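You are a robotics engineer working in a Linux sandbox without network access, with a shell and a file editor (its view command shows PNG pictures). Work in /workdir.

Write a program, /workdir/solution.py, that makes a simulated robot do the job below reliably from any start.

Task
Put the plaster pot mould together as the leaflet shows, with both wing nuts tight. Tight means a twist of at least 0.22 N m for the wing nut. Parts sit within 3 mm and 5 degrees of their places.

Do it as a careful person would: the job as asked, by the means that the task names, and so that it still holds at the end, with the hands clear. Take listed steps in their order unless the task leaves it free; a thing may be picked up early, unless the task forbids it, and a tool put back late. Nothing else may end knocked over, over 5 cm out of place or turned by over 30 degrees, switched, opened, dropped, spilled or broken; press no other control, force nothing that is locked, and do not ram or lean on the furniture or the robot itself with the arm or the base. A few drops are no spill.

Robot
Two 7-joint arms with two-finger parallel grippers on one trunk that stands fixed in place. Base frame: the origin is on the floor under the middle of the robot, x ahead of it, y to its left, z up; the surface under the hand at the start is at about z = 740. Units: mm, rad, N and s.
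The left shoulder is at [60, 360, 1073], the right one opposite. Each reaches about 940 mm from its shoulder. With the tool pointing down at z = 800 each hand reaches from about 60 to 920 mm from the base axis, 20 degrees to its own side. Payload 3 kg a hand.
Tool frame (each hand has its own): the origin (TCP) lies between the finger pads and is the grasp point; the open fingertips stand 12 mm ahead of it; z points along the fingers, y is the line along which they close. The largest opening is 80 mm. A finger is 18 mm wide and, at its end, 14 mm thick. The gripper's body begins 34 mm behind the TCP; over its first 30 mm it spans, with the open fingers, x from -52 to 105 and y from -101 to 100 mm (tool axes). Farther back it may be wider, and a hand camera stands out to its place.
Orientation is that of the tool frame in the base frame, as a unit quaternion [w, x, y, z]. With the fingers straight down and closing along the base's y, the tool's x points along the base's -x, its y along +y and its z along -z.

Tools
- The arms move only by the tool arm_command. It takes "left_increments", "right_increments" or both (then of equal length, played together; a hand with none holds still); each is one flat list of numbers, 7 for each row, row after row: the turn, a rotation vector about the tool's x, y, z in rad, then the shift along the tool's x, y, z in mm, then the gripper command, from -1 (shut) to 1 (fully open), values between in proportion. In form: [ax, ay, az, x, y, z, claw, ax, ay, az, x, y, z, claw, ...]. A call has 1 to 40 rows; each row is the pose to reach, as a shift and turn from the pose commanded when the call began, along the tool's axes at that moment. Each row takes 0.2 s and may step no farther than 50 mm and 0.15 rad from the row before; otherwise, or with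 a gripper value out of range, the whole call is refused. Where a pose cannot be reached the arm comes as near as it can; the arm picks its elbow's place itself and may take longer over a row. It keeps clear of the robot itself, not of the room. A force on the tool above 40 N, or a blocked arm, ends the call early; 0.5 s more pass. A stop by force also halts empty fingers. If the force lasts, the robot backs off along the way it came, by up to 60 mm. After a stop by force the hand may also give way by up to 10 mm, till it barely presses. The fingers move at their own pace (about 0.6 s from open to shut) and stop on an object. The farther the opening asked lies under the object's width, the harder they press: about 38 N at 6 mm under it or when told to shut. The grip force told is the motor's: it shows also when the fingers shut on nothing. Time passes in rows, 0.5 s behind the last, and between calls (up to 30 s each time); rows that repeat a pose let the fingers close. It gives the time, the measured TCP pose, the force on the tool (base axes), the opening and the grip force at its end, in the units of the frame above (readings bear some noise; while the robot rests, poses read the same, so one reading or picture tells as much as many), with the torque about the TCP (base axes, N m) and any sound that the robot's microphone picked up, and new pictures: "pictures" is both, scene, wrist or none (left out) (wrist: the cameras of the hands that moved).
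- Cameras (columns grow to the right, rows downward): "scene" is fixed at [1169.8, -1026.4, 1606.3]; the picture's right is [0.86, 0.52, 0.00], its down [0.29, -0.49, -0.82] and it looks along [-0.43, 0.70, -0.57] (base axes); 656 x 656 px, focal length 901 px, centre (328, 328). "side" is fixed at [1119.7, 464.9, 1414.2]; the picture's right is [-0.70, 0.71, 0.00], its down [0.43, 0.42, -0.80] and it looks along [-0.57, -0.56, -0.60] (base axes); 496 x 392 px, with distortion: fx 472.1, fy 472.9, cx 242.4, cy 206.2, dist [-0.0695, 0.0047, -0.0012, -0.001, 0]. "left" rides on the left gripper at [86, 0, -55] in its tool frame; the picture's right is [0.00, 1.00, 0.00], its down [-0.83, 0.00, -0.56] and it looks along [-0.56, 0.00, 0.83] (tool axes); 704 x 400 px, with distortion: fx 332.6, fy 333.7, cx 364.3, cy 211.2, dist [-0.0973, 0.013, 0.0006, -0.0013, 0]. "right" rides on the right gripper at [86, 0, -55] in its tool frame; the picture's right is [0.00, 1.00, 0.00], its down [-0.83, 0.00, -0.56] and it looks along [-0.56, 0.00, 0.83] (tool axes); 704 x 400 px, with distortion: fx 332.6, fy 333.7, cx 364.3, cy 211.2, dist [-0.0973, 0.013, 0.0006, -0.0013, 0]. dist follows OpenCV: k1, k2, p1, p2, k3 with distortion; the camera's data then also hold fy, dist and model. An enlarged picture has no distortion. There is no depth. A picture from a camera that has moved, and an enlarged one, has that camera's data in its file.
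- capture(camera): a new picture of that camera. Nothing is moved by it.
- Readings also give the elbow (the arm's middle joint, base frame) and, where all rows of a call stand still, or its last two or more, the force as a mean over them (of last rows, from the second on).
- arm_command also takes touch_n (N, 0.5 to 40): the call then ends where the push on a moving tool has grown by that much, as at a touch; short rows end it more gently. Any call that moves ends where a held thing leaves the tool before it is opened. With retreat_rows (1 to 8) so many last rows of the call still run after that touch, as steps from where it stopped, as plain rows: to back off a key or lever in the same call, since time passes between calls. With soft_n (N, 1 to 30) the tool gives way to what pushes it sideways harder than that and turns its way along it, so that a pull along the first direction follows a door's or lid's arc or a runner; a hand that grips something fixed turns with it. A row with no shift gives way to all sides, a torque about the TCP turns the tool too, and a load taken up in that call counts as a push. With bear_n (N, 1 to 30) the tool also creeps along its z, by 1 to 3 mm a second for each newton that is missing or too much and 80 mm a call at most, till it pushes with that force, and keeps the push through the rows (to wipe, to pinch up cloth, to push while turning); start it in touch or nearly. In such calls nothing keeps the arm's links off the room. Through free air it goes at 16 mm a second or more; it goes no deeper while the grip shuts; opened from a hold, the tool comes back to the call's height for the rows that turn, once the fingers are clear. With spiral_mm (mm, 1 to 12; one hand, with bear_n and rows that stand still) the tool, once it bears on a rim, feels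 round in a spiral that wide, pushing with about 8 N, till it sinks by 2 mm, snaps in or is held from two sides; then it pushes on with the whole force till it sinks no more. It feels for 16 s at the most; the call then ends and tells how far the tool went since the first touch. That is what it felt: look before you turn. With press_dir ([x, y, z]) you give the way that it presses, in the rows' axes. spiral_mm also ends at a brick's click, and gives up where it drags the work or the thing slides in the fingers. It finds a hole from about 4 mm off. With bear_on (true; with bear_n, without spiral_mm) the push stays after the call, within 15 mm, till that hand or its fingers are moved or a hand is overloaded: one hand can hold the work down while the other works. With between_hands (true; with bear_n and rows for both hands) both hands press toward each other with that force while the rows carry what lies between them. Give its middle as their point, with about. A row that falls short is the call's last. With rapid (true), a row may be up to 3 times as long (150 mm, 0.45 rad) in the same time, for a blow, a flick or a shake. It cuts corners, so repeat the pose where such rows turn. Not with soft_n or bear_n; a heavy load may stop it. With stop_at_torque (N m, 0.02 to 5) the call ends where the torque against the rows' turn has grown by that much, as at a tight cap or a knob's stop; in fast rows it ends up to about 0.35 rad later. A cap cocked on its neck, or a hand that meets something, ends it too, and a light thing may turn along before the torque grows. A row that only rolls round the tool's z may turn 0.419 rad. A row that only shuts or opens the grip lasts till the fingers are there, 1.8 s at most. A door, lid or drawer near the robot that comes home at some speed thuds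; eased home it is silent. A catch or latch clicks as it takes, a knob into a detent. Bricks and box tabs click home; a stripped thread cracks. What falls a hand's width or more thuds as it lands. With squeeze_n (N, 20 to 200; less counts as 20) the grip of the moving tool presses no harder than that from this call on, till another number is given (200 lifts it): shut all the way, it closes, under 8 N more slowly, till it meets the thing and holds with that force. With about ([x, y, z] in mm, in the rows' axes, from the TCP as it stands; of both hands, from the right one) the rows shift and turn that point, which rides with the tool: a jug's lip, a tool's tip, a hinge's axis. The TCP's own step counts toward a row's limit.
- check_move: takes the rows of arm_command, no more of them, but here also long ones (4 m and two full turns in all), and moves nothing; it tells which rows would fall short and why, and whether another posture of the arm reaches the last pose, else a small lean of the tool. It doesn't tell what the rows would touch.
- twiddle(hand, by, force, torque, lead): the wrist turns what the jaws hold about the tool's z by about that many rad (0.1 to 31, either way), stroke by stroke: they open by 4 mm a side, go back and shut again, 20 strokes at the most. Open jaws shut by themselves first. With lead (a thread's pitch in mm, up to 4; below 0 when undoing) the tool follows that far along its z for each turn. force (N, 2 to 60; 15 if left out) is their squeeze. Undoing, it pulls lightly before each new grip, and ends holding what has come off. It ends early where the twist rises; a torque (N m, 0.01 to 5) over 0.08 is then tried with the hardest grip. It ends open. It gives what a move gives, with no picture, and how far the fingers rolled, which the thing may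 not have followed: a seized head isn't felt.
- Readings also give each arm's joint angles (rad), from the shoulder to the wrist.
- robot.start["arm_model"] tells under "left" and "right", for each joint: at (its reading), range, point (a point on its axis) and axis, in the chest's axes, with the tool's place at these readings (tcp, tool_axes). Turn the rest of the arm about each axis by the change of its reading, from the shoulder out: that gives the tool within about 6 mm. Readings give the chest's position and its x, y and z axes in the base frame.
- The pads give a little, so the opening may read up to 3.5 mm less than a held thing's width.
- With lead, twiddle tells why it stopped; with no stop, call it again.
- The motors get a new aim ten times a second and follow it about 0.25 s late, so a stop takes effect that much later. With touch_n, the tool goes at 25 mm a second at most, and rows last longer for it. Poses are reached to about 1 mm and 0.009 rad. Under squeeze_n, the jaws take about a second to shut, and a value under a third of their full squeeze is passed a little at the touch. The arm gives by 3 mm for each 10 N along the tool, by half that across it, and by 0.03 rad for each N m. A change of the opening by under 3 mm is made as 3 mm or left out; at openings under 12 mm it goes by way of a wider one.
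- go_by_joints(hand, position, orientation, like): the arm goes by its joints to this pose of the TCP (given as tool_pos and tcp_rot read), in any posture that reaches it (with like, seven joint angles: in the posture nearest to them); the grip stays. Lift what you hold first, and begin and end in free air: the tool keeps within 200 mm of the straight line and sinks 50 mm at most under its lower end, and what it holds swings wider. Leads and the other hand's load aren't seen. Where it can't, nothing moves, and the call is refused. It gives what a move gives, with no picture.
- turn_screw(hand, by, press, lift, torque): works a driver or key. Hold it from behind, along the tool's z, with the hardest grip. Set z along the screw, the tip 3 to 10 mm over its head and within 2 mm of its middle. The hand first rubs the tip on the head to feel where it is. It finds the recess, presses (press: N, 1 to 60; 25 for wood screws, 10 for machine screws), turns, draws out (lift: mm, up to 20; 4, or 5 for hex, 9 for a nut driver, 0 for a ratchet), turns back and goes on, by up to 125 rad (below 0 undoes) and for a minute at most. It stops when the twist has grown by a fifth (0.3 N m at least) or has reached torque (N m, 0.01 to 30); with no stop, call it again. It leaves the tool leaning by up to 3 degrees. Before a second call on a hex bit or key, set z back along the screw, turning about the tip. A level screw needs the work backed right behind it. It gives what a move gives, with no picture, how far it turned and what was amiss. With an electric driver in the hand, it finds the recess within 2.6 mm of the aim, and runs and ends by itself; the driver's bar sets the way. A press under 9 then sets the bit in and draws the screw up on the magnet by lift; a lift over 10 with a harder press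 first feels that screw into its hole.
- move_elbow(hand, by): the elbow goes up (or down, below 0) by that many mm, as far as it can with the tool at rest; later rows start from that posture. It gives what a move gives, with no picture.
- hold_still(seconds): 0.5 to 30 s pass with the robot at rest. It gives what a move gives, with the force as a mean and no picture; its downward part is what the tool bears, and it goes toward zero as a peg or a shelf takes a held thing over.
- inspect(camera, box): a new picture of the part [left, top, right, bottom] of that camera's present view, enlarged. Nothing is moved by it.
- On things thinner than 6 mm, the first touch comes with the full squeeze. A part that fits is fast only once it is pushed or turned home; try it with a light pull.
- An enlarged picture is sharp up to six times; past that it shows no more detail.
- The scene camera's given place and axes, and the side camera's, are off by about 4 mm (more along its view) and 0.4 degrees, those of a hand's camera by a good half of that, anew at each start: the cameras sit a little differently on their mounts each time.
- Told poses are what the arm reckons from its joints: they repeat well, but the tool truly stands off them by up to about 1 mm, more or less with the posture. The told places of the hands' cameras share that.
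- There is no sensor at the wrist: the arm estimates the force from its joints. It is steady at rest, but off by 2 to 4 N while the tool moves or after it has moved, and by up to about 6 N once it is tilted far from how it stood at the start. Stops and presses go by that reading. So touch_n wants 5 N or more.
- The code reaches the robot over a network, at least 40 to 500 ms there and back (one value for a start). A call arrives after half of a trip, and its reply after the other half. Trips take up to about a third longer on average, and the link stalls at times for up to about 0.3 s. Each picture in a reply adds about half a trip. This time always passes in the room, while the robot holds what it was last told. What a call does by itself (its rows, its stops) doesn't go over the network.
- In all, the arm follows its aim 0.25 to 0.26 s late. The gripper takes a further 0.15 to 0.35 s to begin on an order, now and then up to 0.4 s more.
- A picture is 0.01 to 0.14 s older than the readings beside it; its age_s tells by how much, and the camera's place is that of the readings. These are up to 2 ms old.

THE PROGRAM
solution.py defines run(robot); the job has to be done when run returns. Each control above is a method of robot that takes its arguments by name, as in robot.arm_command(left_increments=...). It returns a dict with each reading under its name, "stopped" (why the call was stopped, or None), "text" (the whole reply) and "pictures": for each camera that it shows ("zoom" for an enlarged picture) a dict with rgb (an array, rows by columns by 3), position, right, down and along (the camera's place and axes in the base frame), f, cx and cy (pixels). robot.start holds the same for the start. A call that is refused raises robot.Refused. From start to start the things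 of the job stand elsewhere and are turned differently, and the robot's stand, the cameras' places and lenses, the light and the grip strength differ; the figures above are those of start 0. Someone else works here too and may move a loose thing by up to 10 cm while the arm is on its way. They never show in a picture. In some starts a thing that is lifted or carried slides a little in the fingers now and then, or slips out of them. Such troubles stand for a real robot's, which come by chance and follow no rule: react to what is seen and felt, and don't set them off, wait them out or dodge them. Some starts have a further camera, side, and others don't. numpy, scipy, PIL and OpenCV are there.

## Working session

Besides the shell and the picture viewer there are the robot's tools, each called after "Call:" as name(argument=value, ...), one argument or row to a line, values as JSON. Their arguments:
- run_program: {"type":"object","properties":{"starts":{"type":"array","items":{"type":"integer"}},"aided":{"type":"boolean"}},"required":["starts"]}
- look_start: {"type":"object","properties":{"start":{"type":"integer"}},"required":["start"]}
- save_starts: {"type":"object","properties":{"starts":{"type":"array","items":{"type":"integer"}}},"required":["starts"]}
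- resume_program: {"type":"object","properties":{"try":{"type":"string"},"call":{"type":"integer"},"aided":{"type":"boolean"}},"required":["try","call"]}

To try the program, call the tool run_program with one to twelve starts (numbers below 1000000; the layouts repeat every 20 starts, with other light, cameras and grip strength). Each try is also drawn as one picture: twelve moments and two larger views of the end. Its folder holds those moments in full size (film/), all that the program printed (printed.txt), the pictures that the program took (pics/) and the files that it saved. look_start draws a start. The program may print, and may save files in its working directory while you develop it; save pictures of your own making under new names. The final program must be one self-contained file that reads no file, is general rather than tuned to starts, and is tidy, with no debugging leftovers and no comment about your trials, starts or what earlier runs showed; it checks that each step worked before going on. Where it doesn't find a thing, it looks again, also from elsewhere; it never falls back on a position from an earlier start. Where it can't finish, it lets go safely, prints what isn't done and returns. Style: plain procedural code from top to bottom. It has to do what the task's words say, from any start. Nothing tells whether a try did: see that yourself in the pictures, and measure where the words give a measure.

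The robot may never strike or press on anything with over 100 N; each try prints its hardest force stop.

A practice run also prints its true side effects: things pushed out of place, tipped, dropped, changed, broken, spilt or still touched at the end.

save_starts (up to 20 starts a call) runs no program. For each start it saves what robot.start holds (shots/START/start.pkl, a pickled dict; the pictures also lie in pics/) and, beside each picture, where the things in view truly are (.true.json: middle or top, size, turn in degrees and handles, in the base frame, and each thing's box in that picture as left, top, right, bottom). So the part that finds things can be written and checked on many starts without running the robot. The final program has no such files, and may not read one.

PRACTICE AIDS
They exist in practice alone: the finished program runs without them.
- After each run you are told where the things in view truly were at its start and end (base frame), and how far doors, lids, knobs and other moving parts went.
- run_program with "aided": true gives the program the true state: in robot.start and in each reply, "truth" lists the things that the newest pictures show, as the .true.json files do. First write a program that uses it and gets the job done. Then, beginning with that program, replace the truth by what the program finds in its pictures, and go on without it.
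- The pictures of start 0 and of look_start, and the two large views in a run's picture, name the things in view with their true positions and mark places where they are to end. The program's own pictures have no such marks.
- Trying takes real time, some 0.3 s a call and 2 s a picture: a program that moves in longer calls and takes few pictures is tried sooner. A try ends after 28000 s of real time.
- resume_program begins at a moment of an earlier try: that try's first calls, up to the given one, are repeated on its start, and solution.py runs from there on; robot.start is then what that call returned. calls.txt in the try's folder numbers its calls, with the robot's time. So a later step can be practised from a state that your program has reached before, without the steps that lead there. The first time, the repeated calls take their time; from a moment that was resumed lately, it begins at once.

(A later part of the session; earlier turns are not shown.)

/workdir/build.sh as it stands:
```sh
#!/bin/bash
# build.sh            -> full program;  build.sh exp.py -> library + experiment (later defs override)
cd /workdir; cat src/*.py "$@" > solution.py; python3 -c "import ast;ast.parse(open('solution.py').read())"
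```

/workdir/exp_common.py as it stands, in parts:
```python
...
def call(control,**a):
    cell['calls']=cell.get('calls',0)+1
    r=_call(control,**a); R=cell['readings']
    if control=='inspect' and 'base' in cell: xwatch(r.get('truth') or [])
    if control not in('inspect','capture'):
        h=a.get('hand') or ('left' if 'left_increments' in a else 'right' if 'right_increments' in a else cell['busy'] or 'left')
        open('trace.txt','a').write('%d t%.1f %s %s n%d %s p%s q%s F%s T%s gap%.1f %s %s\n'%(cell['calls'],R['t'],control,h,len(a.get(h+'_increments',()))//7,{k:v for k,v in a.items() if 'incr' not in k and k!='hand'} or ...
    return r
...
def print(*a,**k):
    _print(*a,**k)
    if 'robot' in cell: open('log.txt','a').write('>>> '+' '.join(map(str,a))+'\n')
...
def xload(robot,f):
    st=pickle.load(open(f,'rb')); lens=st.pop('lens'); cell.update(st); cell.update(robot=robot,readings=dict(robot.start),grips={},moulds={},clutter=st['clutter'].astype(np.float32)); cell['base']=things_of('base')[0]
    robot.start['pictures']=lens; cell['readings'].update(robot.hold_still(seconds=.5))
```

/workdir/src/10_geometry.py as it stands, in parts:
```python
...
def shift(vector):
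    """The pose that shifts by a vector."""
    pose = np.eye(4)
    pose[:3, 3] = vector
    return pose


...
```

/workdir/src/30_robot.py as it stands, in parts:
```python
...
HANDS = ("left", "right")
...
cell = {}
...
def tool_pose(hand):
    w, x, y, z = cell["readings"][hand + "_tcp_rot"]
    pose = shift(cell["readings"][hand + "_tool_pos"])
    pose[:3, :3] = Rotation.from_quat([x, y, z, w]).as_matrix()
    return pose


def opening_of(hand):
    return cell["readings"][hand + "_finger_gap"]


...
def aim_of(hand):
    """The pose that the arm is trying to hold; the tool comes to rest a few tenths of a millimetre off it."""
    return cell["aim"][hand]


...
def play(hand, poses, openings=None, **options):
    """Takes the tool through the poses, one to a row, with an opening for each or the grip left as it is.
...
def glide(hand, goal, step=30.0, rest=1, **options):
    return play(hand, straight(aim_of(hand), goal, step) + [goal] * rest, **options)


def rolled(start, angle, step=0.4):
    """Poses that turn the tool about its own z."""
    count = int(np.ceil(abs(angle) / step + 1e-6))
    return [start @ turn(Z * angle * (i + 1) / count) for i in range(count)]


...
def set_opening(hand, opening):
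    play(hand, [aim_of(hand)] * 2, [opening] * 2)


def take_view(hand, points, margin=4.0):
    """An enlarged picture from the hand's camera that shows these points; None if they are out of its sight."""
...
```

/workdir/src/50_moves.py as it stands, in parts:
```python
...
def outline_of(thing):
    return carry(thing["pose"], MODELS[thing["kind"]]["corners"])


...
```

```bash
cd /workdir && sed -n 189,206p runs/053_start66/log.txt | cut -c1-170;  awk '{t=substr($2,2)+0} t>775 && t<802' runs/053_start66/trace.txt | cut -c1-190; echo; sed -n 156,178p runs/053_start67/log.txt | cut -c1-170; awk '{t=substr($2,2)+0} t>529 && t<552' runs/053_start67/trace.txt | cut -c1-190; grep -n "force on the tool \(was\|ex\|went\)\|40 N" runs/053_start67/trace.txt | cut -c1-400
```

```text
166 t757 close nut [445.24 40.84 739.83] yaw 152.6 lean 0.7 shown 0.61
167 t757 plan l w19 g[ 0. 0. 15.] pitch 1>-0 roll 1.0>1.3 FINAL [726. 152. 846.] lean 0
168 t764 refit nut [444.28 40.96 739.83] yaw 153.0 lean 0.7 q 0.64 by [-0.96 0.11 -0.29] all [0.64]
169 t771 gripped p [444. 41.1 754.7] F [ 0.5 -0.4 -0.2] Tz -0.24 gap 16.8 short 0.39 width 19.0
   TRUE t777 nut-1 (728.0, 152.0, 893.0, 0) rel [-81.6   0.7 154.5]
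170 t777 refit nut [727.19 151.55 880.29] yaw -121.5 lean 0.2 q 0.61 by [ 0.37 0.36 -1.04] all [0.61 0.43 0.61 0.37 0.35 0.61 0.39 0.22 0.17 0.19 0.33 0.35]
171 t777 mould base [647.8 134.31 738.62] yaw -165.8 lean 0.0 q 0.76 by [-1.04 1.39 0.26]
   TRUE t780 nut-1 (726.0, 155.0, 865.0, 0) rel [-80.9  -1.  126.4]
172 t780 refit nut [725.18 154.17 853.03] yaw -119.9 lean 0.4 q 0.61 by [-0.03 -0.02 -0.07] all [0.61 0.41 0.61 0.34 0.35 0.61 0.37 0.26 0.21 0.2 0.32 0.33]
173 t780 mould base [647.6 134.1 738.56] yaw -165.8 lean 0.0 q 0.72 by [-0.2 -0.21 -0.05]
174 t789 drop nut [725.11 153.66 846.34] yaw -120.6 lean 0.1 p [724.5 152.9 862.3] F [-1.4 -1. 0.1] Tz -0.06 gap 17.2 off [-0.09 0. 0.29]
175 t796 stroke p [724.7 153.2 861.5] F [1.5 1.2 0.7] Tz 0.04 gap 24.4 turned 1.01 high 7.3 s None e [-0.5 -0.45]
176 t800 stroke p [724.6 153.3 861.6] F [-3.1 -0.4 1.2] Tz 0.05 gap 24.0 turned 2.84 high 6.73 s None e [-0.6 -0.35]
   TRUE t800 pin+1 (624.0, 125.0, 792.0, 20) rel [25.1  3.  53.4]
   TRUE t800 nut-1 (726.0, 154.0, 858.0, 0) rel [-80.9  -0.1 119.5]
177 t800 mould base [647.08 134.6 739.06] yaw -166.4 lean 0.4 q 0.7 by [-0.52 0.5 0.5 ]
178 t800 nut nut [725.66 153.59 845.74] yaw 19.5 lean 0.5 q 0.6 n 3 high 6.99 off [0.3 0.63] lag 0.03
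179 t810 stroke p [725. 153.5 861.2] F [-0.6 -0.9 0.9] Tz 0.10 gap 24.0 turned 3.15 high 6.36 s None e [-0.2 -0.15]
331 t777.3 arm_command left n18  p[726.7 150.9 896.2] q[ 0.59  0.68 -0.35  1.58  0.28  0.92  1.17] F[-2.  -1.2 -0.1] T[ 0.21 -0.25 -0.12] gap16.8  
333 t780.2 arm_command left n4  p[724.7 153.4 869. ] q[ 0.58  0.72 -0.34  1.6   0.29  0.87  1.17] F[ 0.  -1.1  1.2] T[ 0.27 -0.04 -0.06] gap16.8  
335 t783.2 arm_command left n2  p[724.7 153.5 868.9] q[ 0.58  0.72 -0.34  1.6   0.29  0.87  1.17] F[-0.1 -1.2  1.2] T[ 0.28 -0.04 -0.06] gap16.8  
336 t784.7 arm_command left n2  p[724.7 153.6 865.1] q[ 0.58  0.72 -0.34  1.61  0.29  0.85  1.16] F[ 0.1 -1.1  0.9] T[ 0.22  0.11 -0.04] gap16.8  
337 t786.1 arm_command left n2  p[724.4 152.5 864.6] q[ 0.58  0.72 -0.34  1.61  0.29  0.85  1.16] F[ 0.1 -1.5  0.5] T[ 0.22  0.03 -0.08] gap16.8  
338 t788.9 arm_command left n9  p[724.5 152.9 862.3] q[ 0.58  0.72 -0.33  1.61  0.29  0.85  1.16] F[-1.4 -1.   0.1] T[ 0.05 -0.21 -0.06] gap17.2  
339 t790.9 arm_command left n2  p[724.4 152.8 861.6] q[ 0.58  0.72 -0.33  1.61  0.29  0.85  1.16] F[-1.5 -1.   0.7] T[ 0.07 -0.22 -0.06] gap19.2  
340 t792.5 arm_command left n2  p[724.4 152.8 861.6] q[ 0.58  0.72 -0.33  1.61  0.29  0.85  1.16] F[-1.5 -1.   0.7] T[ 0.07 -0.22 -0.06] gap24.0  
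341 t796.5 arm_command left n15  p[724.7 153.2 861.5] q[ 0.3   0.7   0.    1.61 -0.01  0.84 -0.44] F[1.5 1.2 0.7] T[ 0.15 -0.02  0.04] gap24.4  
342 t800.0 arm_command left n12  p[724.6 153.3 861.6] q[-0.12  0.77  0.51  1.59 -0.45  0.89 -3.03] F[-3.1 -0.4  1.2] T[ 0.15 -0.33  0.05] gap24.0  

137 t525 gripped p [ 638.7 -268.4 763.3] F [-0.7 -0.8 2.1] Tz 0.01 gap 17.0 short 0.44 width 19.0
138 t530 elbow p [593.2 111.6 895.3] F [-0.8 -1.7 -0.3] Tz 0.09 gap 17.0 drop 33.85 q [ 0.14 0.88 0.78 1.48 -0.66 1.07 -2.77]
139 t532 raised p [593.1 111.7 895.3] F [-0.4 -1. 0.2] Tz 0.07 gap 17.0 q [ 0.48 0.72 0.3 1.5 -0.24 0.96 -2.98] s None
   TRUE t532 nut+1 (592.0, 111.0, 892.0, 1) rel [ 81.5   0.8 153.3]
140 t532 refit nut [592.21 111.08 880.04] yaw 38.9 lean 0.7 q 0.66 by [-1.07 -0.38 -0.65] all [0.66 0.49 0.66 0.41 0.38 0.32 0.3 0.24 0.2 0.18 0.33 0.34]
141 t532 mould base [668.32 84.05 738.72] yaw 159.8 lean 0.0 q 0.8 by [-0.2 0.64 0.06]
   TRUE t534 nut+1 (593.0, 111.0, 865.0, 0) rel [ 79.9   0.7 126.3]
142 t534 refit nut [593.41 111.4 853.14] yaw 39.5 lean 0.2 q 0.63 by [0. 0.02 0.01] all [0.63 0.48 0.63 0.4 0.38 0.32 0.32 0.22 0.25 0.23 0.3 0.32]
143 t534 mould base [668.24 83.9 738.89] yaw 159.8 lean 0.1 q 0.77 by [-0.08 -0.15 0.17]
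144 t539 drop nut [592.82 111.66 845.84] yaw 40.1 lean 0.1 p [593.5 112.3 861.1] F [-1.1 0. 1.1] Tz 0.05 gap 17.0 off [-0.2 0.05 -0.43]
145 t545 stroke p [594. 112.2 860.5] F [-0.9 -2.8 0.3] Tz 0.09 gap 24.4 turned 1.01 high 7.3 s None e [0.97 0.58]
146 t548 stroke p [594.2 111.9 860.7] F [-1.1 -2. 0.5] Tz 0.13 gap 24.4 turned 3.0 high 6.7 s None e [1.17 0.28]
   TRUE t548 pin-1 (689.0, 73.0, 791.0, 14) rel [-23.3   3.1  52.1]
   TRUE t548 side-1 (673.0, 97.0, 808.0, 0) rel [ -0.1 -13.9  69.1]
   TRUE t548 pin+1 (648.0, 93.0, 792.0, 19) rel [22.1 -1.5 53.1]
   TRUE t548 nut+1 (592.0, 111.0, 858.0, 0) rel [ 80.7   0.9 119.2]
147 t548 mould base [667.1 83.61 738.73] yaw 159.7 lean 0.1 q 0.74 by [-1.14 -0.29 -0.16]
148 t548 nut nut [592.09 111.09 845.26] yaw 168.0 lean 0.2 q 0.69 n 3 high 6.39 off [-0.12 -0.11] lag -0.03
149 t556 stroke p [593.1 111.4 860.6] F [-0.7 -2.9 0. ] Tz 0.08 gap 23.7 turned 3.15 high 5.76 s None e [ 0.07 -0.22]
   TRUE t556 pin-1 (690.0, 70.0, 792.0, 24) rel [-26.1   4.8  53.3]
   TRUE t556 pin+1 (645.0, 92.0, 785.0, 0) rel [23.7 -0.2 46.2]
150 t556 mould base [667.37 83.43 738.9 ] yaw 159.5 lean 0.1 q 0.71 by [ 0.26 -0.18 0.17]
151 t556 nut nut [592.26 111.16 844.91] yaw -12.8 lean 0.3 q 0.7 n 3 high 5.89 off [-0.33 -0.27] lag -0.0
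281 t530.0 arm_command right n15  p[593.2 111.6 895.3] q[ 0.14  0.88  0.78  1.48 -0.66  1.07 -2.77] F[-0.8 -1.7 -0.3] T[ 0.22 -0.03  0.09] gap17.0  
282 t531.5 move_elbow right n0 {'by': 33.849549122287044} p[593.1 111.7 895.3] q[ 0.48  0.72  0.3   1.5  -0.24  0.96 -2.98] F[-0.4 -1.   0.2] T[ 0.28 -0.07  0.07] gap17.0  
284 t533.5 arm_command right n4  p[594.1 112.  868.4] q[ 0.49  0.76  0.3   1.51 -0.26  0.9  -2.97] F[-0.4  0.2  2. ] T[0.08 0.02 0.04] gap17.0  
286 t535.1 arm_command right n2  p[594.  112.  868.3] q[ 0.49  0.76  0.3   1.51 -0.26  0.9  -2.97] F[-0.3  0.2  2.1] T[0.09 0.03 0.03] gap17.0  
287 t536.1 arm_command right n2  p[594.  112.1 864.8] q[ 0.49  0.76  0.29  1.51 -0.27  0.9  -2.97] F[ 0.6 -0.9  1.5] T[0.08 0.13 0.12] gap17.0  
288 t538.7 arm_command right n10  p[593.5 112.3 861.1] q[ 0.49  0.77  0.29  1.51 -0.27  0.9  -2.98] F[-1.1  0.   1.1] T[0.13 0.2  0.05] gap17.0  
289 t540.2 arm_command right n2  p[593.7 112.2 861.2] q[ 0.49  0.77  0.29  1.51 -0.27  0.9  -2.98] F[ 0.5 -0.4  1.8] T[0.13 0.18 0.06] gap18.9  
290 t541.5 arm_command right n2  p[593.7 112.3 860.9] q[ 0.49  0.77  0.29  1.51 -0.27  0.9  -2.98] F[-0.2  0.2  0.7] T[0.   0.15 0.02] gap23.9  
291 t545.1 arm_command right n15  p[594.  112.2 860.5] q[ 0.74  0.75 -0.02  1.51  0.01  0.88 -1.34] F[-0.9 -2.8  0.3] T[-0.02 -0.02  0.09] gap24.4  
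292 t548.4 arm_command right n13  p[594.2 111.9 860.7] q[ 1.15  0.84 -0.55  1.49  0.48  0.94  1.41] F[-1.1 -2.   0.5] T[-0.09  0.08  0.13] gap24.4  
205:330 t654.8 arm_command right n2  p[ 555.6 -150.8  753.1] q[ 0.98  0.66 -0.46  2.24  0.65  0.26  0.32] F[-1.1 -1.2  1.3] T[0.16 0.1  0.29] gap51.2 stopped in row 1 (right hand): the force on the tool passed its limit at 40 N (the readings are from after the stop); the commanded pose is now the me 
```

```bash
cd /workdir && cat > exp_p.py <<'E'


def xwatch(truth): cell['truth']=truth
def pins(hand,msg):
    call('inspect',camera='scene',box=[0,0,656,656]); tr=list(cell['truth'])
    take_view(hand,outline_of(cell['base'])); tr+=cell['truth']
    d={(t['name'],tuple(t['centre'])):t for t in tr}
    r=cell['readings']
    print(msg,[(t['name'][-4:],*map(int,t['centre']),round(t['tilt'])) for t in d.values() if t['name'] in('drain pin','wing nut','mould base') and abs(t['centre'][1]-cell['base']['pose'][1,3])<60],'gap',opening_of(hand),'gf',r[hand+'_grip_force'],tool_pose(hand)[:3,3])
def run(robot):
    t=robot.start['t']
    f,hand=min({538:('053_start67/state133','right'),788:('053_start66/state165','left')}.items(),key=lambda kv:abs(kv[0]-t))[1]
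    xload(robot,'/workdir/runs/%s.pkl'%f)
    for h in HANDS: cell['aim'][h]=tool_pose(h)
    cell['opening'][hand]=15.5
    pins(hand,'start')
    for o in (19,24):
        set_opening(hand,o); pins(hand,'open %d'%o)
    for a,s in ((.8,.12),(1.0,.12),(3,.25)):
        play(hand,rolled(aim_of(hand),a,s)); pins(hand,'turn')
E
./build.sh exp_common.py exp_p.py; sed -n 286,290p runs/053_start67/calls.txt;  sed -n 336,339p runs/053_start66/calls.txt
```

```text
286 535.1 s arm_command
287 536.1 s arm_command
288 538.7 s arm_command
289 540.2 s arm_command
290 541.5 s arm_command
336 784.7 s arm_command
337 786.1 s arm_command
338 788.9 s arm_command
339 790.9 s arm_command
```

Call:
resume_program(
  try="053_start67",
  call=288,
  aided=true,
)

```text
start 67: the program ran to its end; ended at 552 s after 18 calls; force stops 0; side effects: mould nut0 is still touched; picture: runs/054_start67/film.png
truly, at the start (base frame, mm): mould base middle [668.0, 85.0, 794.0], turned -21.0 degrees; plaster foot piece middle [705.0, 356.0, 763.0], turned -87.0 degrees; drain pin middle [622.0, 413.0, 764.0], turned -29.0 degrees; plaster side piece middle [785.0, 360.0, 775.0], turned 93.0 degrees; drain pin middle [791.0, 457.0, 764.0], turned -145.0 degrees; plaster side piece middle [679.0, -115.0, 775.0], turned -46.0 degrees; pouring plate middle [785.0, -160.0, 767.0], turned -90.0 degrees; wing nut middle [638.0, -268.0, 760.0], turned 136.0 degrees; wing nut middle [559.0, -150.0, 747.0], turned 71.0 degrees; ware board middle [710.0, 356.0, 752.0], turned -87.0 degrees; ware board middle [710.0, -160.0, 750.0], turned -90.0 degrees
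truly, at the end (base frame, mm): mould base middle [667.0, 84.0, 794.0], turned -20.0 degrees; plaster foot piece middle [667.0, 84.0, 774.0], turned -20.0 degrees; drain pin middle [689.0, 73.0, 791.0], turned -122.0 degrees; plaster side piece middle [673.0, 97.0, 808.0], turned -20.0 degrees; drain pin middle [648.0, 93.0, 792.0], turned -97.0 degrees; plaster side piece middle [662.0, 70.0, 808.0], turned 160.0 degrees; pouring plate middle [668.0, 84.0, 834.0], turned -20.0 degrees; wing nut middle [592.0, 111.0, 858.0], turned -14.0 degrees; wing nut middle [559.0, -150.0, 747.0], turned 71.0 degrees; ware board middle [710.0, 356.0, 752.0], turned -87.0 degrees; ware board middle [710.0, -160.0, 750.0], turned -90.0 degrees; leaflet middle [966.0, 51.0, 873.0], turned -91.0 degrees
truly, parts that move: pink mailer left inner wall turns from 90 (shut) to 0 (open) degrees: 0 at the start, 0 to 0 on the way, 0 at the end; pink mailer left wall top turns from 90 (shut) to 0 (open) degrees: 0 at the start, 0 to 0 on the way, 0 at the end; pink mailer left outer wall turns from 90 (shut) to 0 (open) degrees: -0 at the start, -0 to -0 on the way, -0 at the end; pink mailer left back ear turns from 90 (shut) to 0 (open) degrees: 0 at the start, 0 to 0 on the way, 0 at the end; pink mailer left front ear turns from 90 (shut) to 0 (open) degrees: -0 at the start, -0 to -0 on the way, -0 at the end; pink mailer left lid wing turns from 90 (shut) to 0 (open) degrees: 0 at the start, 0 to 0 on the way, 0 at the end
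start [('base', 667, 84, 794, 0), (' pin', 689, 72, 791, 14), (' pin', 648, 93, 792, 19), (' nut', 592, 111, 859, 0)] gap 17.0 gf 25.9 [593.6 112.3 861.4]
open 19 [('base', 667, 84, 794, 0), (' pin', 689, 72, 791, 14), (' pin', 648, 93, 792, 19), (' nut', 592, 111, 859, 0)] gap 18.9 gf 0.1 [593.9 112.2 861.5]
open 24 [('base', 667, 84, 794, 0), (' pin', 689, 72, 791, 14), (' pin', 648, 93, 792, 19), (' nut', 592, 111, 859, 0)] gap 23.9 gf 0.1 [593.8 112.2 861.4]
turn [('base', 667, 84, 794, 0), (' pin', 689, 72, 791, 14), (' pin', 648, 93, 792, 19), (' nut', 592, 111, 859, 0)] gap 24.4 gf 0.5 [594.  112.8 860.8]
turn [('base', 667, 84, 794, 0), (' pin', 689, 72, 791, 14), (' pin', 648, 93, 792, 19), (' nut', 592, 111, 858, 0)] gap 24.1 gf 1.1 [593.7 111.7 860.6]
turn [('base', 667, 84, 794, 0), (' pin', 689, 73, 791, 14), (' pin', 648, 93, 792, 19), (' nut', 592, 111, 858, 0)] gap 24.1 gf 0.7 [594.  111.2 860.5]
```

```bash
cd /workdir && python3 - <<'E'
s=open('exp_p.py').read()
s=s[:s.index("    pins(hand,'start')")]+'''    pins(hand,'start'); G=lambda: (opening_of(hand),cell['readings'][hand+'_grip_force'])
    out=[]
    for w in (16,16.5,17,17.3):
        set_opening(hand,w); out.append((w,*G()))
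    print('direct',out); out=[]
    for w in (16.5,17,17.3,17.6,17.9,18.2,18.5,18.8):
        set_opening(hand,0); a=G(); set_opening(hand,w); out.append((w,*a,*G()))
        if G()[1]<0.8: break
    print('via 0',out)
    pins(hand,'end')
'''
open('exp_p2.py','w').write(s)
E
./build.sh exp_common.py exp_p2.py
```

```text
(no output)
```

Call:
resume_program(
  try="053_start67",
  call=287,
  aided=true,
)

```text
start 67: the program ran to its end; ended at 548 s after 13 calls; force stops 0; side effects: mould nut0 is still touched; picture: runs/055_start67/film.png
truly, at the start (base frame, mm): mould base middle [668.0, 85.0, 794.0], turned -21.0 degrees; plaster foot piece middle [705.0, 356.0, 763.0], turned -87.0 degrees; drain pin middle [622.0, 413.0, 764.0], turned -29.0 degrees; plaster side piece middle [785.0, 360.0, 775.0], turned 93.0 degrees; drain pin middle [791.0, 457.0, 764.0], turned -145.0 degrees; plaster side piece middle [679.0, -115.0, 775.0], turned -46.0 degrees; pouring plate middle [785.0, -160.0, 767.0], turned -90.0 degrees; wing nut middle [638.0, -268.0, 760.0], turned 136.0 degrees; wing nut middle [559.0, -150.0, 747.0], turned 71.0 degrees; ware board middle [710.0, 356.0, 752.0], turned -87.0 degrees; ware board middle [710.0, -160.0, 750.0], turned -90.0 degrees
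truly, at the end (base frame, mm): mould base middle [668.0, 84.0, 794.0], turned -20.0 degrees; plaster foot piece middle [668.0, 84.0, 774.0], turned -20.0 degrees; drain pin middle [691.0, 76.0, 785.0], turned -116.0 degrees; plaster side piece middle [673.0, 98.0, 808.0], turned -20.0 degrees; drain pin middle [646.0, 93.0, 785.0], turned -141.0 degrees; plaster side piece middle [663.0, 70.0, 808.0], turned 160.0 degrees; pouring plate middle [669.0, 84.0, 834.0], turned -20.0 degrees; wing nut middle [593.0, 112.0, 859.0], turned -140.0 degrees; wing nut middle [559.0, -150.0, 747.0], turned 71.0 degrees; ware board middle [710.0, 356.0, 752.0], turned -87.0 degrees; ware board middle [710.0, -160.0, 750.0], turned -90.0 degrees; leaflet middle [966.0, 51.0, 873.0], turned -91.0 degrees
truly, parts that move: pink mailer left inner wall turns from 90 (shut) to 0 (open) degrees: 0 at the start, 0 to 0 on the way, 0 at the end; pink mailer left wall top turns from 90 (shut) to 0 (open) degrees: 0 at the start, 0 to 0 on the way, 0 at the end; pink mailer left outer wall turns from 90 (shut) to 0 (open) degrees: -0 at the start, -0 to -0 on the way, -0 at the end; pink mailer left back ear turns from 90 (shut) to 0 (open) degrees: 0 at the start, 0 to 0 on the way, 0 at the end; pink mailer left front ear turns from 90 (shut) to 0 (open) degrees: -0 at the start, -0 to -0 on the way, -0 at the end; pink mailer left lid wing turns from 90 (shut) to 0 (open) degrees: 0 at the start, 0 to 0 on the way, 0 at the end
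start [('base', 668, 85, 794, 0), (' pin', 690, 77, 785, 0), (' pin', 646, 93, 785, 0), (' nut', 593, 111, 862, 0)] gap 17.0 gf 25.8 [593.9 112.  864.6]
direct [(16, 17.0, 25.8), (16.5, 17.0, 25.9), (17, 17.4, 1.4), (17.3, 17.4, 1.2)]
via 0 [(16.5, 16.2, 26.2, 16.6, 16.7), (17, 16.2, 25.9, 17.4, 0.7)]
end [('base', 668, 84, 794, 0), (' pin', 691, 76, 785, 0), (' pin', 646, 93, 785, 0), (' nut', 593, 112, 859, 0)] gap 17.4 gf 0.7 [593.8 112.6 864.8]
```

```bash
cd /workdir; grep -l twiddle exp*.py; cat runs/049_start21/res.txt | head -12
```

```text
0 P off -0.14 0.51 0.16 gap 17.0 in 15.1 d 0.28 0.17 0.11 z 859 pins 2 2 2 e 0.12 -0.10 -0.18 off0 -0.23 0.21 4.16 gap1 16.8 Fz 1.7
1 Q off -0.51 -0.09 0.22 gap 17.4 in 14.2 d -0.06 -0.23 0.07 z 859 pins 2 2 2 e -0.01 0.17 -0.08 off0 -0.27 0.29 3.22 gap1 17.3 Fz 2.8
2 R off -0.30 -0.14 -0.30 gap 17.1 in 14.0 d -0.13 -0.07 -0.04 z 859 pins 2 2 2 e -0.04 -0.10 0.01 off0 -0.32 -0.17 2.90 gap1 17.1 Fz 0.5
3 P off 0.45 0.31 -0.07 gap 17.1 in 14.2 d 0.03 -0.20 -0.16 z 859 pins 2 2 2 e 0.16 0.22 0.22 off0 0.48 -0.13 2.73 gap1 17.0 Fz -1.0
4 Q off -0.10 0.00 -0.09 gap 17.3 in 14.8 d -0.28 -0.16 -0.13 z 859 pins 2 2 2 e 0.01 0.01 -0.00 off0 -0.03 -0.29 3.31 gap1 17.3 Fz 0.0
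5 R off 0.17 -0.14 -0.39 gap 17.1 in 14.5 d -0.03 -0.24 -0.12 z 859 pins 2 2 2 e -0.06 0.13 0.00 off0 -0.45 0.31 2.81 gap1 17.1 Fz -0.2
6 P off 0.16 0.19 -0.38 gap 17.0 in 14.6 d 0.31 -0.14 0.02 z 859 pins 2 2 2 e 0.10 -0.09 -0.07 off0 0.10 0.13 3.02 gap1 17.0 Fz 0.5
7 Q off -0.26 0.70 0.28 gap 17.4 in 14.2 d 0.42 0.53 0.08 z 859 pins 2 2 2 e 0.03 -0.36 -0.08 off0 -0.14 0.31 3.08 gap1 17.3 Fz 2.9
8 R off -0.02 0.40 -0.65 gap 16.3 in 17.2 d 0.06 -0.24 0.04 z 859 pins 1 1 1 e 0.07 0.08 0.05 off0 -0.33 0.34 2.65 gap1 16.3 Fz 1.3
9 P off -0.00 0.27 -0.04 gap 16.8 in 15.2 d 0.06 0.13 0.06 z 859 pins 1 1 1 e -0.05 -0.09 0.06 off0 0.01 0.17 2.86 gap1 16.8 Fz 2.2
10 Q off 0.03 -0.16 0.15 gap 17.3 in 15.0 d 0.22 -0.58 -0.05 z 859 pins 1 1 1 e 0.08 0.02 0.08 off0 -0.38 0.28 2.75 gap1 17.1 Fz 1.4
11 R off 0.11 -0.17 -0.25 gap 17.0 in 15.2 d -0.08 -0.39 -0.19 z 859 pins 1 1 1 e 0.00 -0.12 0.08 off0 -0.14 -0.37 3.55 gap1 16.8 Fz 1.7
```

```bash
cd /workdir && python3 - <<'E'
s=open('exp_p.py').read()
s=s[:s.index("    pins(hand,'start')")]+'''    pins(hand,'start')
    glide(hand,shift(-Z*1)@aim_of(hand),step=.5)
    pins(hand,'lower')
    r=call('twiddle',hand=hand,by=3.0,force=3,lead=4); print(r['text'][:900]); print(r[hand+'_joint angles'])
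    pins(hand,'end')
'''
open('exp_p2.py','w').write(s)
E
./build.sh exp_common.py exp_p2.py
```

```text
(no output)
```

Call:
resume_program(
  try="053_start67",
  call=287,
  aided=true,
)

```text
start 67: the program ran to its end; ended at 557 s after 9 calls; force stops 0; side effects: none; picture: runs/056_start67/film.png
truly, at the start (base frame, mm): mould base middle [668.0, 85.0, 794.0], turned -21.0 degrees; plaster foot piece middle [705.0, 356.0, 763.0], turned -87.0 degrees; drain pin middle [622.0, 413.0, 764.0], turned -29.0 degrees; plaster side piece middle [785.0, 360.0, 775.0], turned 93.0 degrees; drain pin middle [791.0, 457.0, 764.0], turned -145.0 degrees; plaster side piece middle [679.0, -115.0, 775.0], turned -46.0 degrees; pouring plate middle [785.0, -160.0, 767.0], turned -90.0 degrees; wing nut middle [638.0, -268.0, 760.0], turned 136.0 degrees; wing nut middle [559.0, -150.0, 747.0], turned 71.0 degrees; ware board middle [710.0, 356.0, 752.0], turned -87.0 degrees; ware board middle [710.0, -160.0, 750.0], turned -90.0 degrees
truly, at the end (base frame, mm): mould base middle [667.0, 85.0, 794.0], turned -21.0 degrees; plaster foot piece middle [667.0, 85.0, 774.0], turned -21.0 degrees; plaster side piece middle [672.0, 99.0, 808.0], turned -21.0 degrees; plaster side piece middle [661.0, 72.0, 808.0], turned 159.0 degrees; pouring plate middle [667.0, 86.0, 834.0], turned -21.0 degrees; wing nut middle [592.0, 114.0, 858.0], turned 31.0 degrees; wing nut middle [559.0, -150.0, 747.0], turned 71.0 degrees; ware board middle [710.0, 356.0, 752.0], turned -87.0 degrees; ware board middle [710.0, -160.0, 750.0], turned -90.0 degrees; leaflet middle [966.0, 51.0, 873.0], turned -91.0 degrees
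start [('base', 668, 85, 794, 0), (' nut', 593, 111, 862, 0)] gap 17.0 gf 25.8 [593.9 112.  864.6]
lower [('base', 668, 85, 794, 0), (' nut', 593, 111, 861, 0)] gap 17.0 gf 25.9 [594.  112.  863.6]
t: 556.7
left_tool_pos: [468.4, 500.3, 1088.5]
left_tcp_rot: [0.002, -0.001, 1.0, 0.0]
left_wrist_force: [-0.3, -0.9, 0.6]
left_mean force: [0.06, -0.92, 0.67]
left_wrist_torque: [-0.02, -0.02, -0.26]
left_finger_gap: 79.8
left_grip_force: 0.1
left_joint angles: [0.106, -0.4, -0.403, 2.41, -0.169, 1.105, -0.19]
left_elbow: [11.2, 398.1, 1394.1]
right_tool_pos: [591.1, 112.9, 861.8]
right_tcp_rot: [0.007, -0.33, 0.944, -0.004]
right_wrist_force: [-0.1, -0.8, -0.1]
right_mean force: [-0.01, -0.64, 0.3]
right_wrist_torque: [0.16, 0.15, -0.03]
right_finger_gap: 27.7
right_grip_force: 0.1
right_joint angles: [0.771, 0.74, -0.051, 1.529, 0.028, 0.864, 0.042]
right_elbow: [259.0, -172.0, 1251.0]
chest position: [0.1, 0.0, 1073.0]
chest axes: [[1.0, 0.0, 0.0], [0.0, 1.0, 0.0], [0.0, 0.0, 1.0]]
fingers rolled: 3.002
strokes: 4
[0.771, 0.74, -0.051, 1.529, 0.028, 0.864, 0.042]
end [('base', 667, 85, 794, 0), (' nut', 592, 114, 858, 0)] gap 27.7 gf 0.1 [591.1 112.9 861.8]
```

```bash
cd /workdir && sed -n 1,45p exp_r.py | cut -c1-210; cat tmp/res48.py; python3 tmp/res48.py 048; python3 - <<'E'
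import glob,numpy as np
R=[]
for f in glob.glob('/workdir/runs/049*/res.txt'):
    for l in open(f):
        w=l.split(); R.append((f[-10:-8],w[1],np.array(w[3:6],float),np.array(w[11:14],float),list(map(int,w[17:20])),np.array(w[25:28],float),float(w[7])))
for r in R:
    if np.hypot(*r[3][:2])>0.7 or r[4][2]<r[4][0]: print(*r)
o=np.array([r[2][:2] for r in R]); d=np.array([r[3][:2] for r in R]); print(np.corrcoef(o[:,0],d[:,0])[0,1],np.corrcoef(o[:,1],d[:,1])[0,1],o.std(0),d.std(0))
E
```

```text
VAR={'A':(4.2,[24]),'B':(3.5,[15.5,19,24]),'C':(6.0,[15.5,19,24]),'D':(3.5,[15.5,21,24]),'E':(5.0,[15.5,21,24]),'F':(3.0,[24])}
class Enough(Exception): pass
def xwatch(truth): cell['truth']=truth
_note=note
def note(what,thing=None,views=(),**kw):
    if not cell.get('quiet'): _note(what,thing,(),**kw)
def xbase(hand):
    view=take_view(hand,np.vstack([outline_of(cell['base']),carry(cell['base']['pose'],[[80,0,135],[-80,0,135]])]))
    refit_mould([view],2.5); refit_mould([view],1.0)
    return cell['base']['pose'].copy(),view
def start_thread(hand, place):
    nut, spins = cell["load"], spins_of(place, 24)
    place = spins[np.abs(room_to_turn(hand, [tool_for(cell["base"]["pose"] @ spin) for spin in spins]) - 4.7).argmin()]
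    bring_over(hand, place, first=True); cell['quiet']=True
    rng=cell.setdefault('rng',np.random.default_rng(int(cell['robot'].start['pictures']['scene']['rgb'].sum())))
    while True:
        cell['trial']=k=cell.get('trial',-1)+1
        if k>=84 or time.time()-cell['t0']>3600: raise Enough()
        v='ABCDEF'[k%6]; h,ops=VAR[v]
        for _ in range(2):
            bring_over(hand, place)
            if np.linalg.norm((nut["pose"] - cell["base"]["pose"] @ place)[:2, 3]) < 0.8: break
        r,a=rng.uniform(0,1.4),rng.uniform(0,6.283)
        settle_at(hand, tool_for(cell["base"]["pose"] @ place @ shift([r*np.cos(a),r*np.sin(a),h])))
        off=(inverse(cell['base']['pose']@place)@nut['pose'])[:3,3]; g0=opening_of(hand); inhand=cell['grasp'][2,3]
        cell['load']=None; nut['hand']=hand
        b0,_=xbase(hand)
        for o in ops: set_opening(hand,o)
        b1,view=xbase(hand)
        d=carry(inverse(b0)@b1,place[:3,3])-place[:3,3]
        stud=carry(b1,place[:3,3]); tn=[t for t in cell['truth'] if t['name']=='wing nut' and np.linalg.norm(np.array(t['centre'][:2])-stud[:2])<4]
        pins=[(t['centre'][2],t['tilt']) for t in cell['truth'] if t['name']=='drain pin']
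        z=tn[0]['centre'][2] if tn else 0
        open('res.txt','a').write('%d %s off %.2f %.2f %.2f gap %.1f in %.1f d %.2f %.2f %.2f z %d pins %s %s\n'%(k,v,*off,g0,inhand,*d,z,pins,cell['readings'].get('heard') or ''))
        note_on_stud(nut, cell["base"]["pose"] @ place)
        if not 855<z<862:
            cell['quiet']=False; draw_off(hand,WINGS_FREE)
            if z and z<840: return
            del nut['place']; raise Setback('fell')
        found_on_stud(nut,[view])
        tools=[shift([*nut['pose'][:2,3],nut['pose'][2,3]+NUT_GRIP])@turn(Z*(yaw_of(nut['pose'])+q))@DOWN for q in (0,np.pi)]
        tool=min(tools,key=lambda t:angle_between(t,aim_of(hand)))
        glide(hand,tool,step=4); set_opening(hand,20); set_opening(hand,0)
import glob,re,sys,numpy as np
rows=[]
for f in sorted(glob.glob(f'/workdir/runs/{sys.argv[1]}_start*/res.txt')):
    for l in open(f):
        w=l.split(); rows.append((f[-15:-8],w[1],*map(float,w[3:6]),float(w[7]),float(w[9]),*map(float,w[11:14]),int(w[15])))
for v in sorted({r[1] for r in rows}):
    R=np.array([r[2:] for r in rows if r[1]==v]); off=np.hypot(R[:,0],R[:,1]); d=np.hypot(R[:,5],R[:,6]); fell=~((R[:,8]>855)&(R[:,8]<862))
    s=v+' n %d'%len(R)
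    for lo,hi in ((0,.6),(.6,1.1),(1.1,3)):
        m=(off>=lo)&(off<hi); s+=' | off %.1f-%.1f n %d fell %d jolt>.35 %d >.7 %d'%(lo,hi,m.sum(),fell[m].sum(),(d[m]>.35).sum(),(d[m]>.7).sum())
    print(s)
print([r for r in rows if 0<r[-1]<850])
A n 46 | off 0.0-0.6 n 14 fell 1 jolt>.35 1 >.7 0 | off 0.6-1.1 n 21 fell 1 jolt>.35 3 >.7 3 | off 1.1-3.0 n 11 fell 2 jolt>.35 5 >.7 4
B n 44 | off 0.0-0.6 n 16 fell 3 jolt>.35 4 >.7 2 | off 0.6-1.1 n 18 fell 0 jolt>.35 2 >.7 2 | off 1.1-3.0 n 10 fell 1 jolt>.35 1 >.7 0
C n 42 | off 0.0-0.6 n 14 fell 0 jolt>.35 0 >.7 0 | off 0.6-1.1 n 15 fell 2 jolt>.35 4 >.7 1 | off 1.1-3.0 n 13 fell 2 jolt>.35 5 >.7 3
D n 41 | off 0.0-0.6 n 18 fell 1 jolt>.35 0 >.7 0 | off 0.6-1.1 n 11 fell 3 jolt>.35 1 >.7 1 | off 1.1-3.0 n 12 fell 3 jolt>.35 7 >.7 1
E n 39 | off 0.0-0.6 n 16 fell 1 jolt>.35 1 >.7 0 | off 0.6-1.1 n 13 fell 1 jolt>.35 3 >.7 1 | off 1.1-3.0 n 10 fell 2 jolt>.35 3 >.7 2
F n 39 | off 0.0-0.6 n 15 fell 1 jolt>.35 2 >.7 1 | off 0.6-1.1 n 13 fell 2 jolt>.35 3 >.7 1 | off 1.1-3.0 n 11 fell 3 jolt>.35 4 >.7 2
[]
37 P [0.01 0.07 0.36] [0.1 0.6 0.1] [2, 0, 0] [0.27 0.49 2.56] 16.1
45 R [-0.75  0.15 -1.16] [-0.45 -0.54 -0.2 ] [1, 1, 1] [-0.41 -0.13  3.84] 17.1
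51 R [-0.27 -0.2  -0.15] [ 0.82  0.2  -0.08] [2, 2, 2] [ 0.22 -0.48  2.95] 17.2
51 P [-0.2  -0.09  0.07] [0.74 0.45 0.04] [2, 2, 2] [ 0.06 -0.09  3.27] 17.2
51 R [-0.55  0.01 -0.27] [ 0.95 -0.1   0.12] [1, 0, 1] [-0.32 -0.01  2.53] 17.1
51 P [-0.21 -0.06  0.14] [ 1.06  0.13 -0.04] [1, 0, 0] [ 0.1  -0.47  2.94] 17.2
24 P [ 0.47 -0.46  0.56] [-0.93  0.21 -0.15] [2, 2, 2] [ 0.06 -0.2   3.26] 16.9
24 Q [ 0.33 -0.45  0.45] [-0.81  0.06 -0.06] [2, 2, 2] [-0.54  0.29  3.15] 17.5
31 P [ 0.46 -0.11  0.57] [0.74 0.22 0.38] [2, 2, 2] [-0.04 -0.04  2.66] 16.7
31 Q [-0.24 -0.69  0.13] [-0.02 -0.86  0.02] [2, 2, 2] [0.36 0.4  2.53] 17.4
31 R [ 0.47 -0.33 -0.13] [ 0.71 -0.02 -0.21] [2, 2, 2] [-0.54  0.06  3.17] 17.2
31 P [-0.12 -0.95  0.26] [-0.01 -0.96 -0.07] [2, 2, 2] [0.25 0.21 2.85] 17.4
31 R [ 0.12 -0.34  0.25] [ 0.86 -0.06  0.22] [1, 1, 1] [-0.56 -0.05  3.15] 17.2
31 P [ 0.07 -0.49  0.12] [ 0.45 -0.8  -0.08] [1, 1, 1] [ 0.15 -0.34  3.32] 17.2
31 R [0.42 0.53 0.06] [-0.08  0.79  0.07] [1, 1, 1] [-0.17 -0.4   2.46] 17.2
31 P [-0.21 -0.56  0.3 ] [-0.28 -0.65 -0.01] [1, 1, 1] [ 0.03 -0.39  3.9 ] 17.2
56 P [ 0.11 -0.32 -0.43] [ 0.7  -0.27  0.4 ] [2, 1, 1] [ 0.27 -0.33  2.77] 16.8
56 R [-0.19  0.56 -0.8 ] [-0.59 -0.45  0.17] [1, 1, 1] [-0.12  0.02  2.2 ] 17.0
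56 P [-0.31  0.19 -0.35] [-0.26  0.54  0.45] [1, 0, 0] [-0.46 -0.14  2.45] 17.0
21 P [-0.04  0.57  0.02] [0.7  0.3  0.06] [1, 1, 1] [-0.01  0.13  2.72] 17.0
21 R [ 0.17  0.71 -0.24] [0.73 0.57 0.06] [1, 1, 1] [ 0.17 -0.49  3.06] 17.0
21 P [-0.23  0.85 -0.26] [ 0.43  0.61 -0.17] [1, 1, 1] [-0.29  0.25  3.44] 17.0
21 Q [-0.24  0.68 -0.01] [0.27 0.89 0.16] [1, 1, 1] [ 0.22 -0.2   3.09] 17.3
21 P [ 0.12  0.57 -0.41] [-0.04  0.73  0.25] [1, 1, 1] [ 0.29 -0.01  3.29] 16.8
21 P [-0.05  0.38 -0.23] [ 0.76  0.49 -0.24] [1, 1, 1] [-0.37  0.66  3.07] 17.0
21 P [-0.87 -0.28 -0.19] [-0.33 -0.71  0.22] [1, 1, 1] [-0.47 -0.11  2.21] 16.8
35 P [ 0.51  0.6  -0.01] [-0.08 -1.16 -0.1 ] [2, 0, 0] [-0.74 -0.1   3.19] 17.5
0.09831406287427273 0.5129905927848079 [0.28949292 0.31350678] [0.27976346 0.33269879]
```

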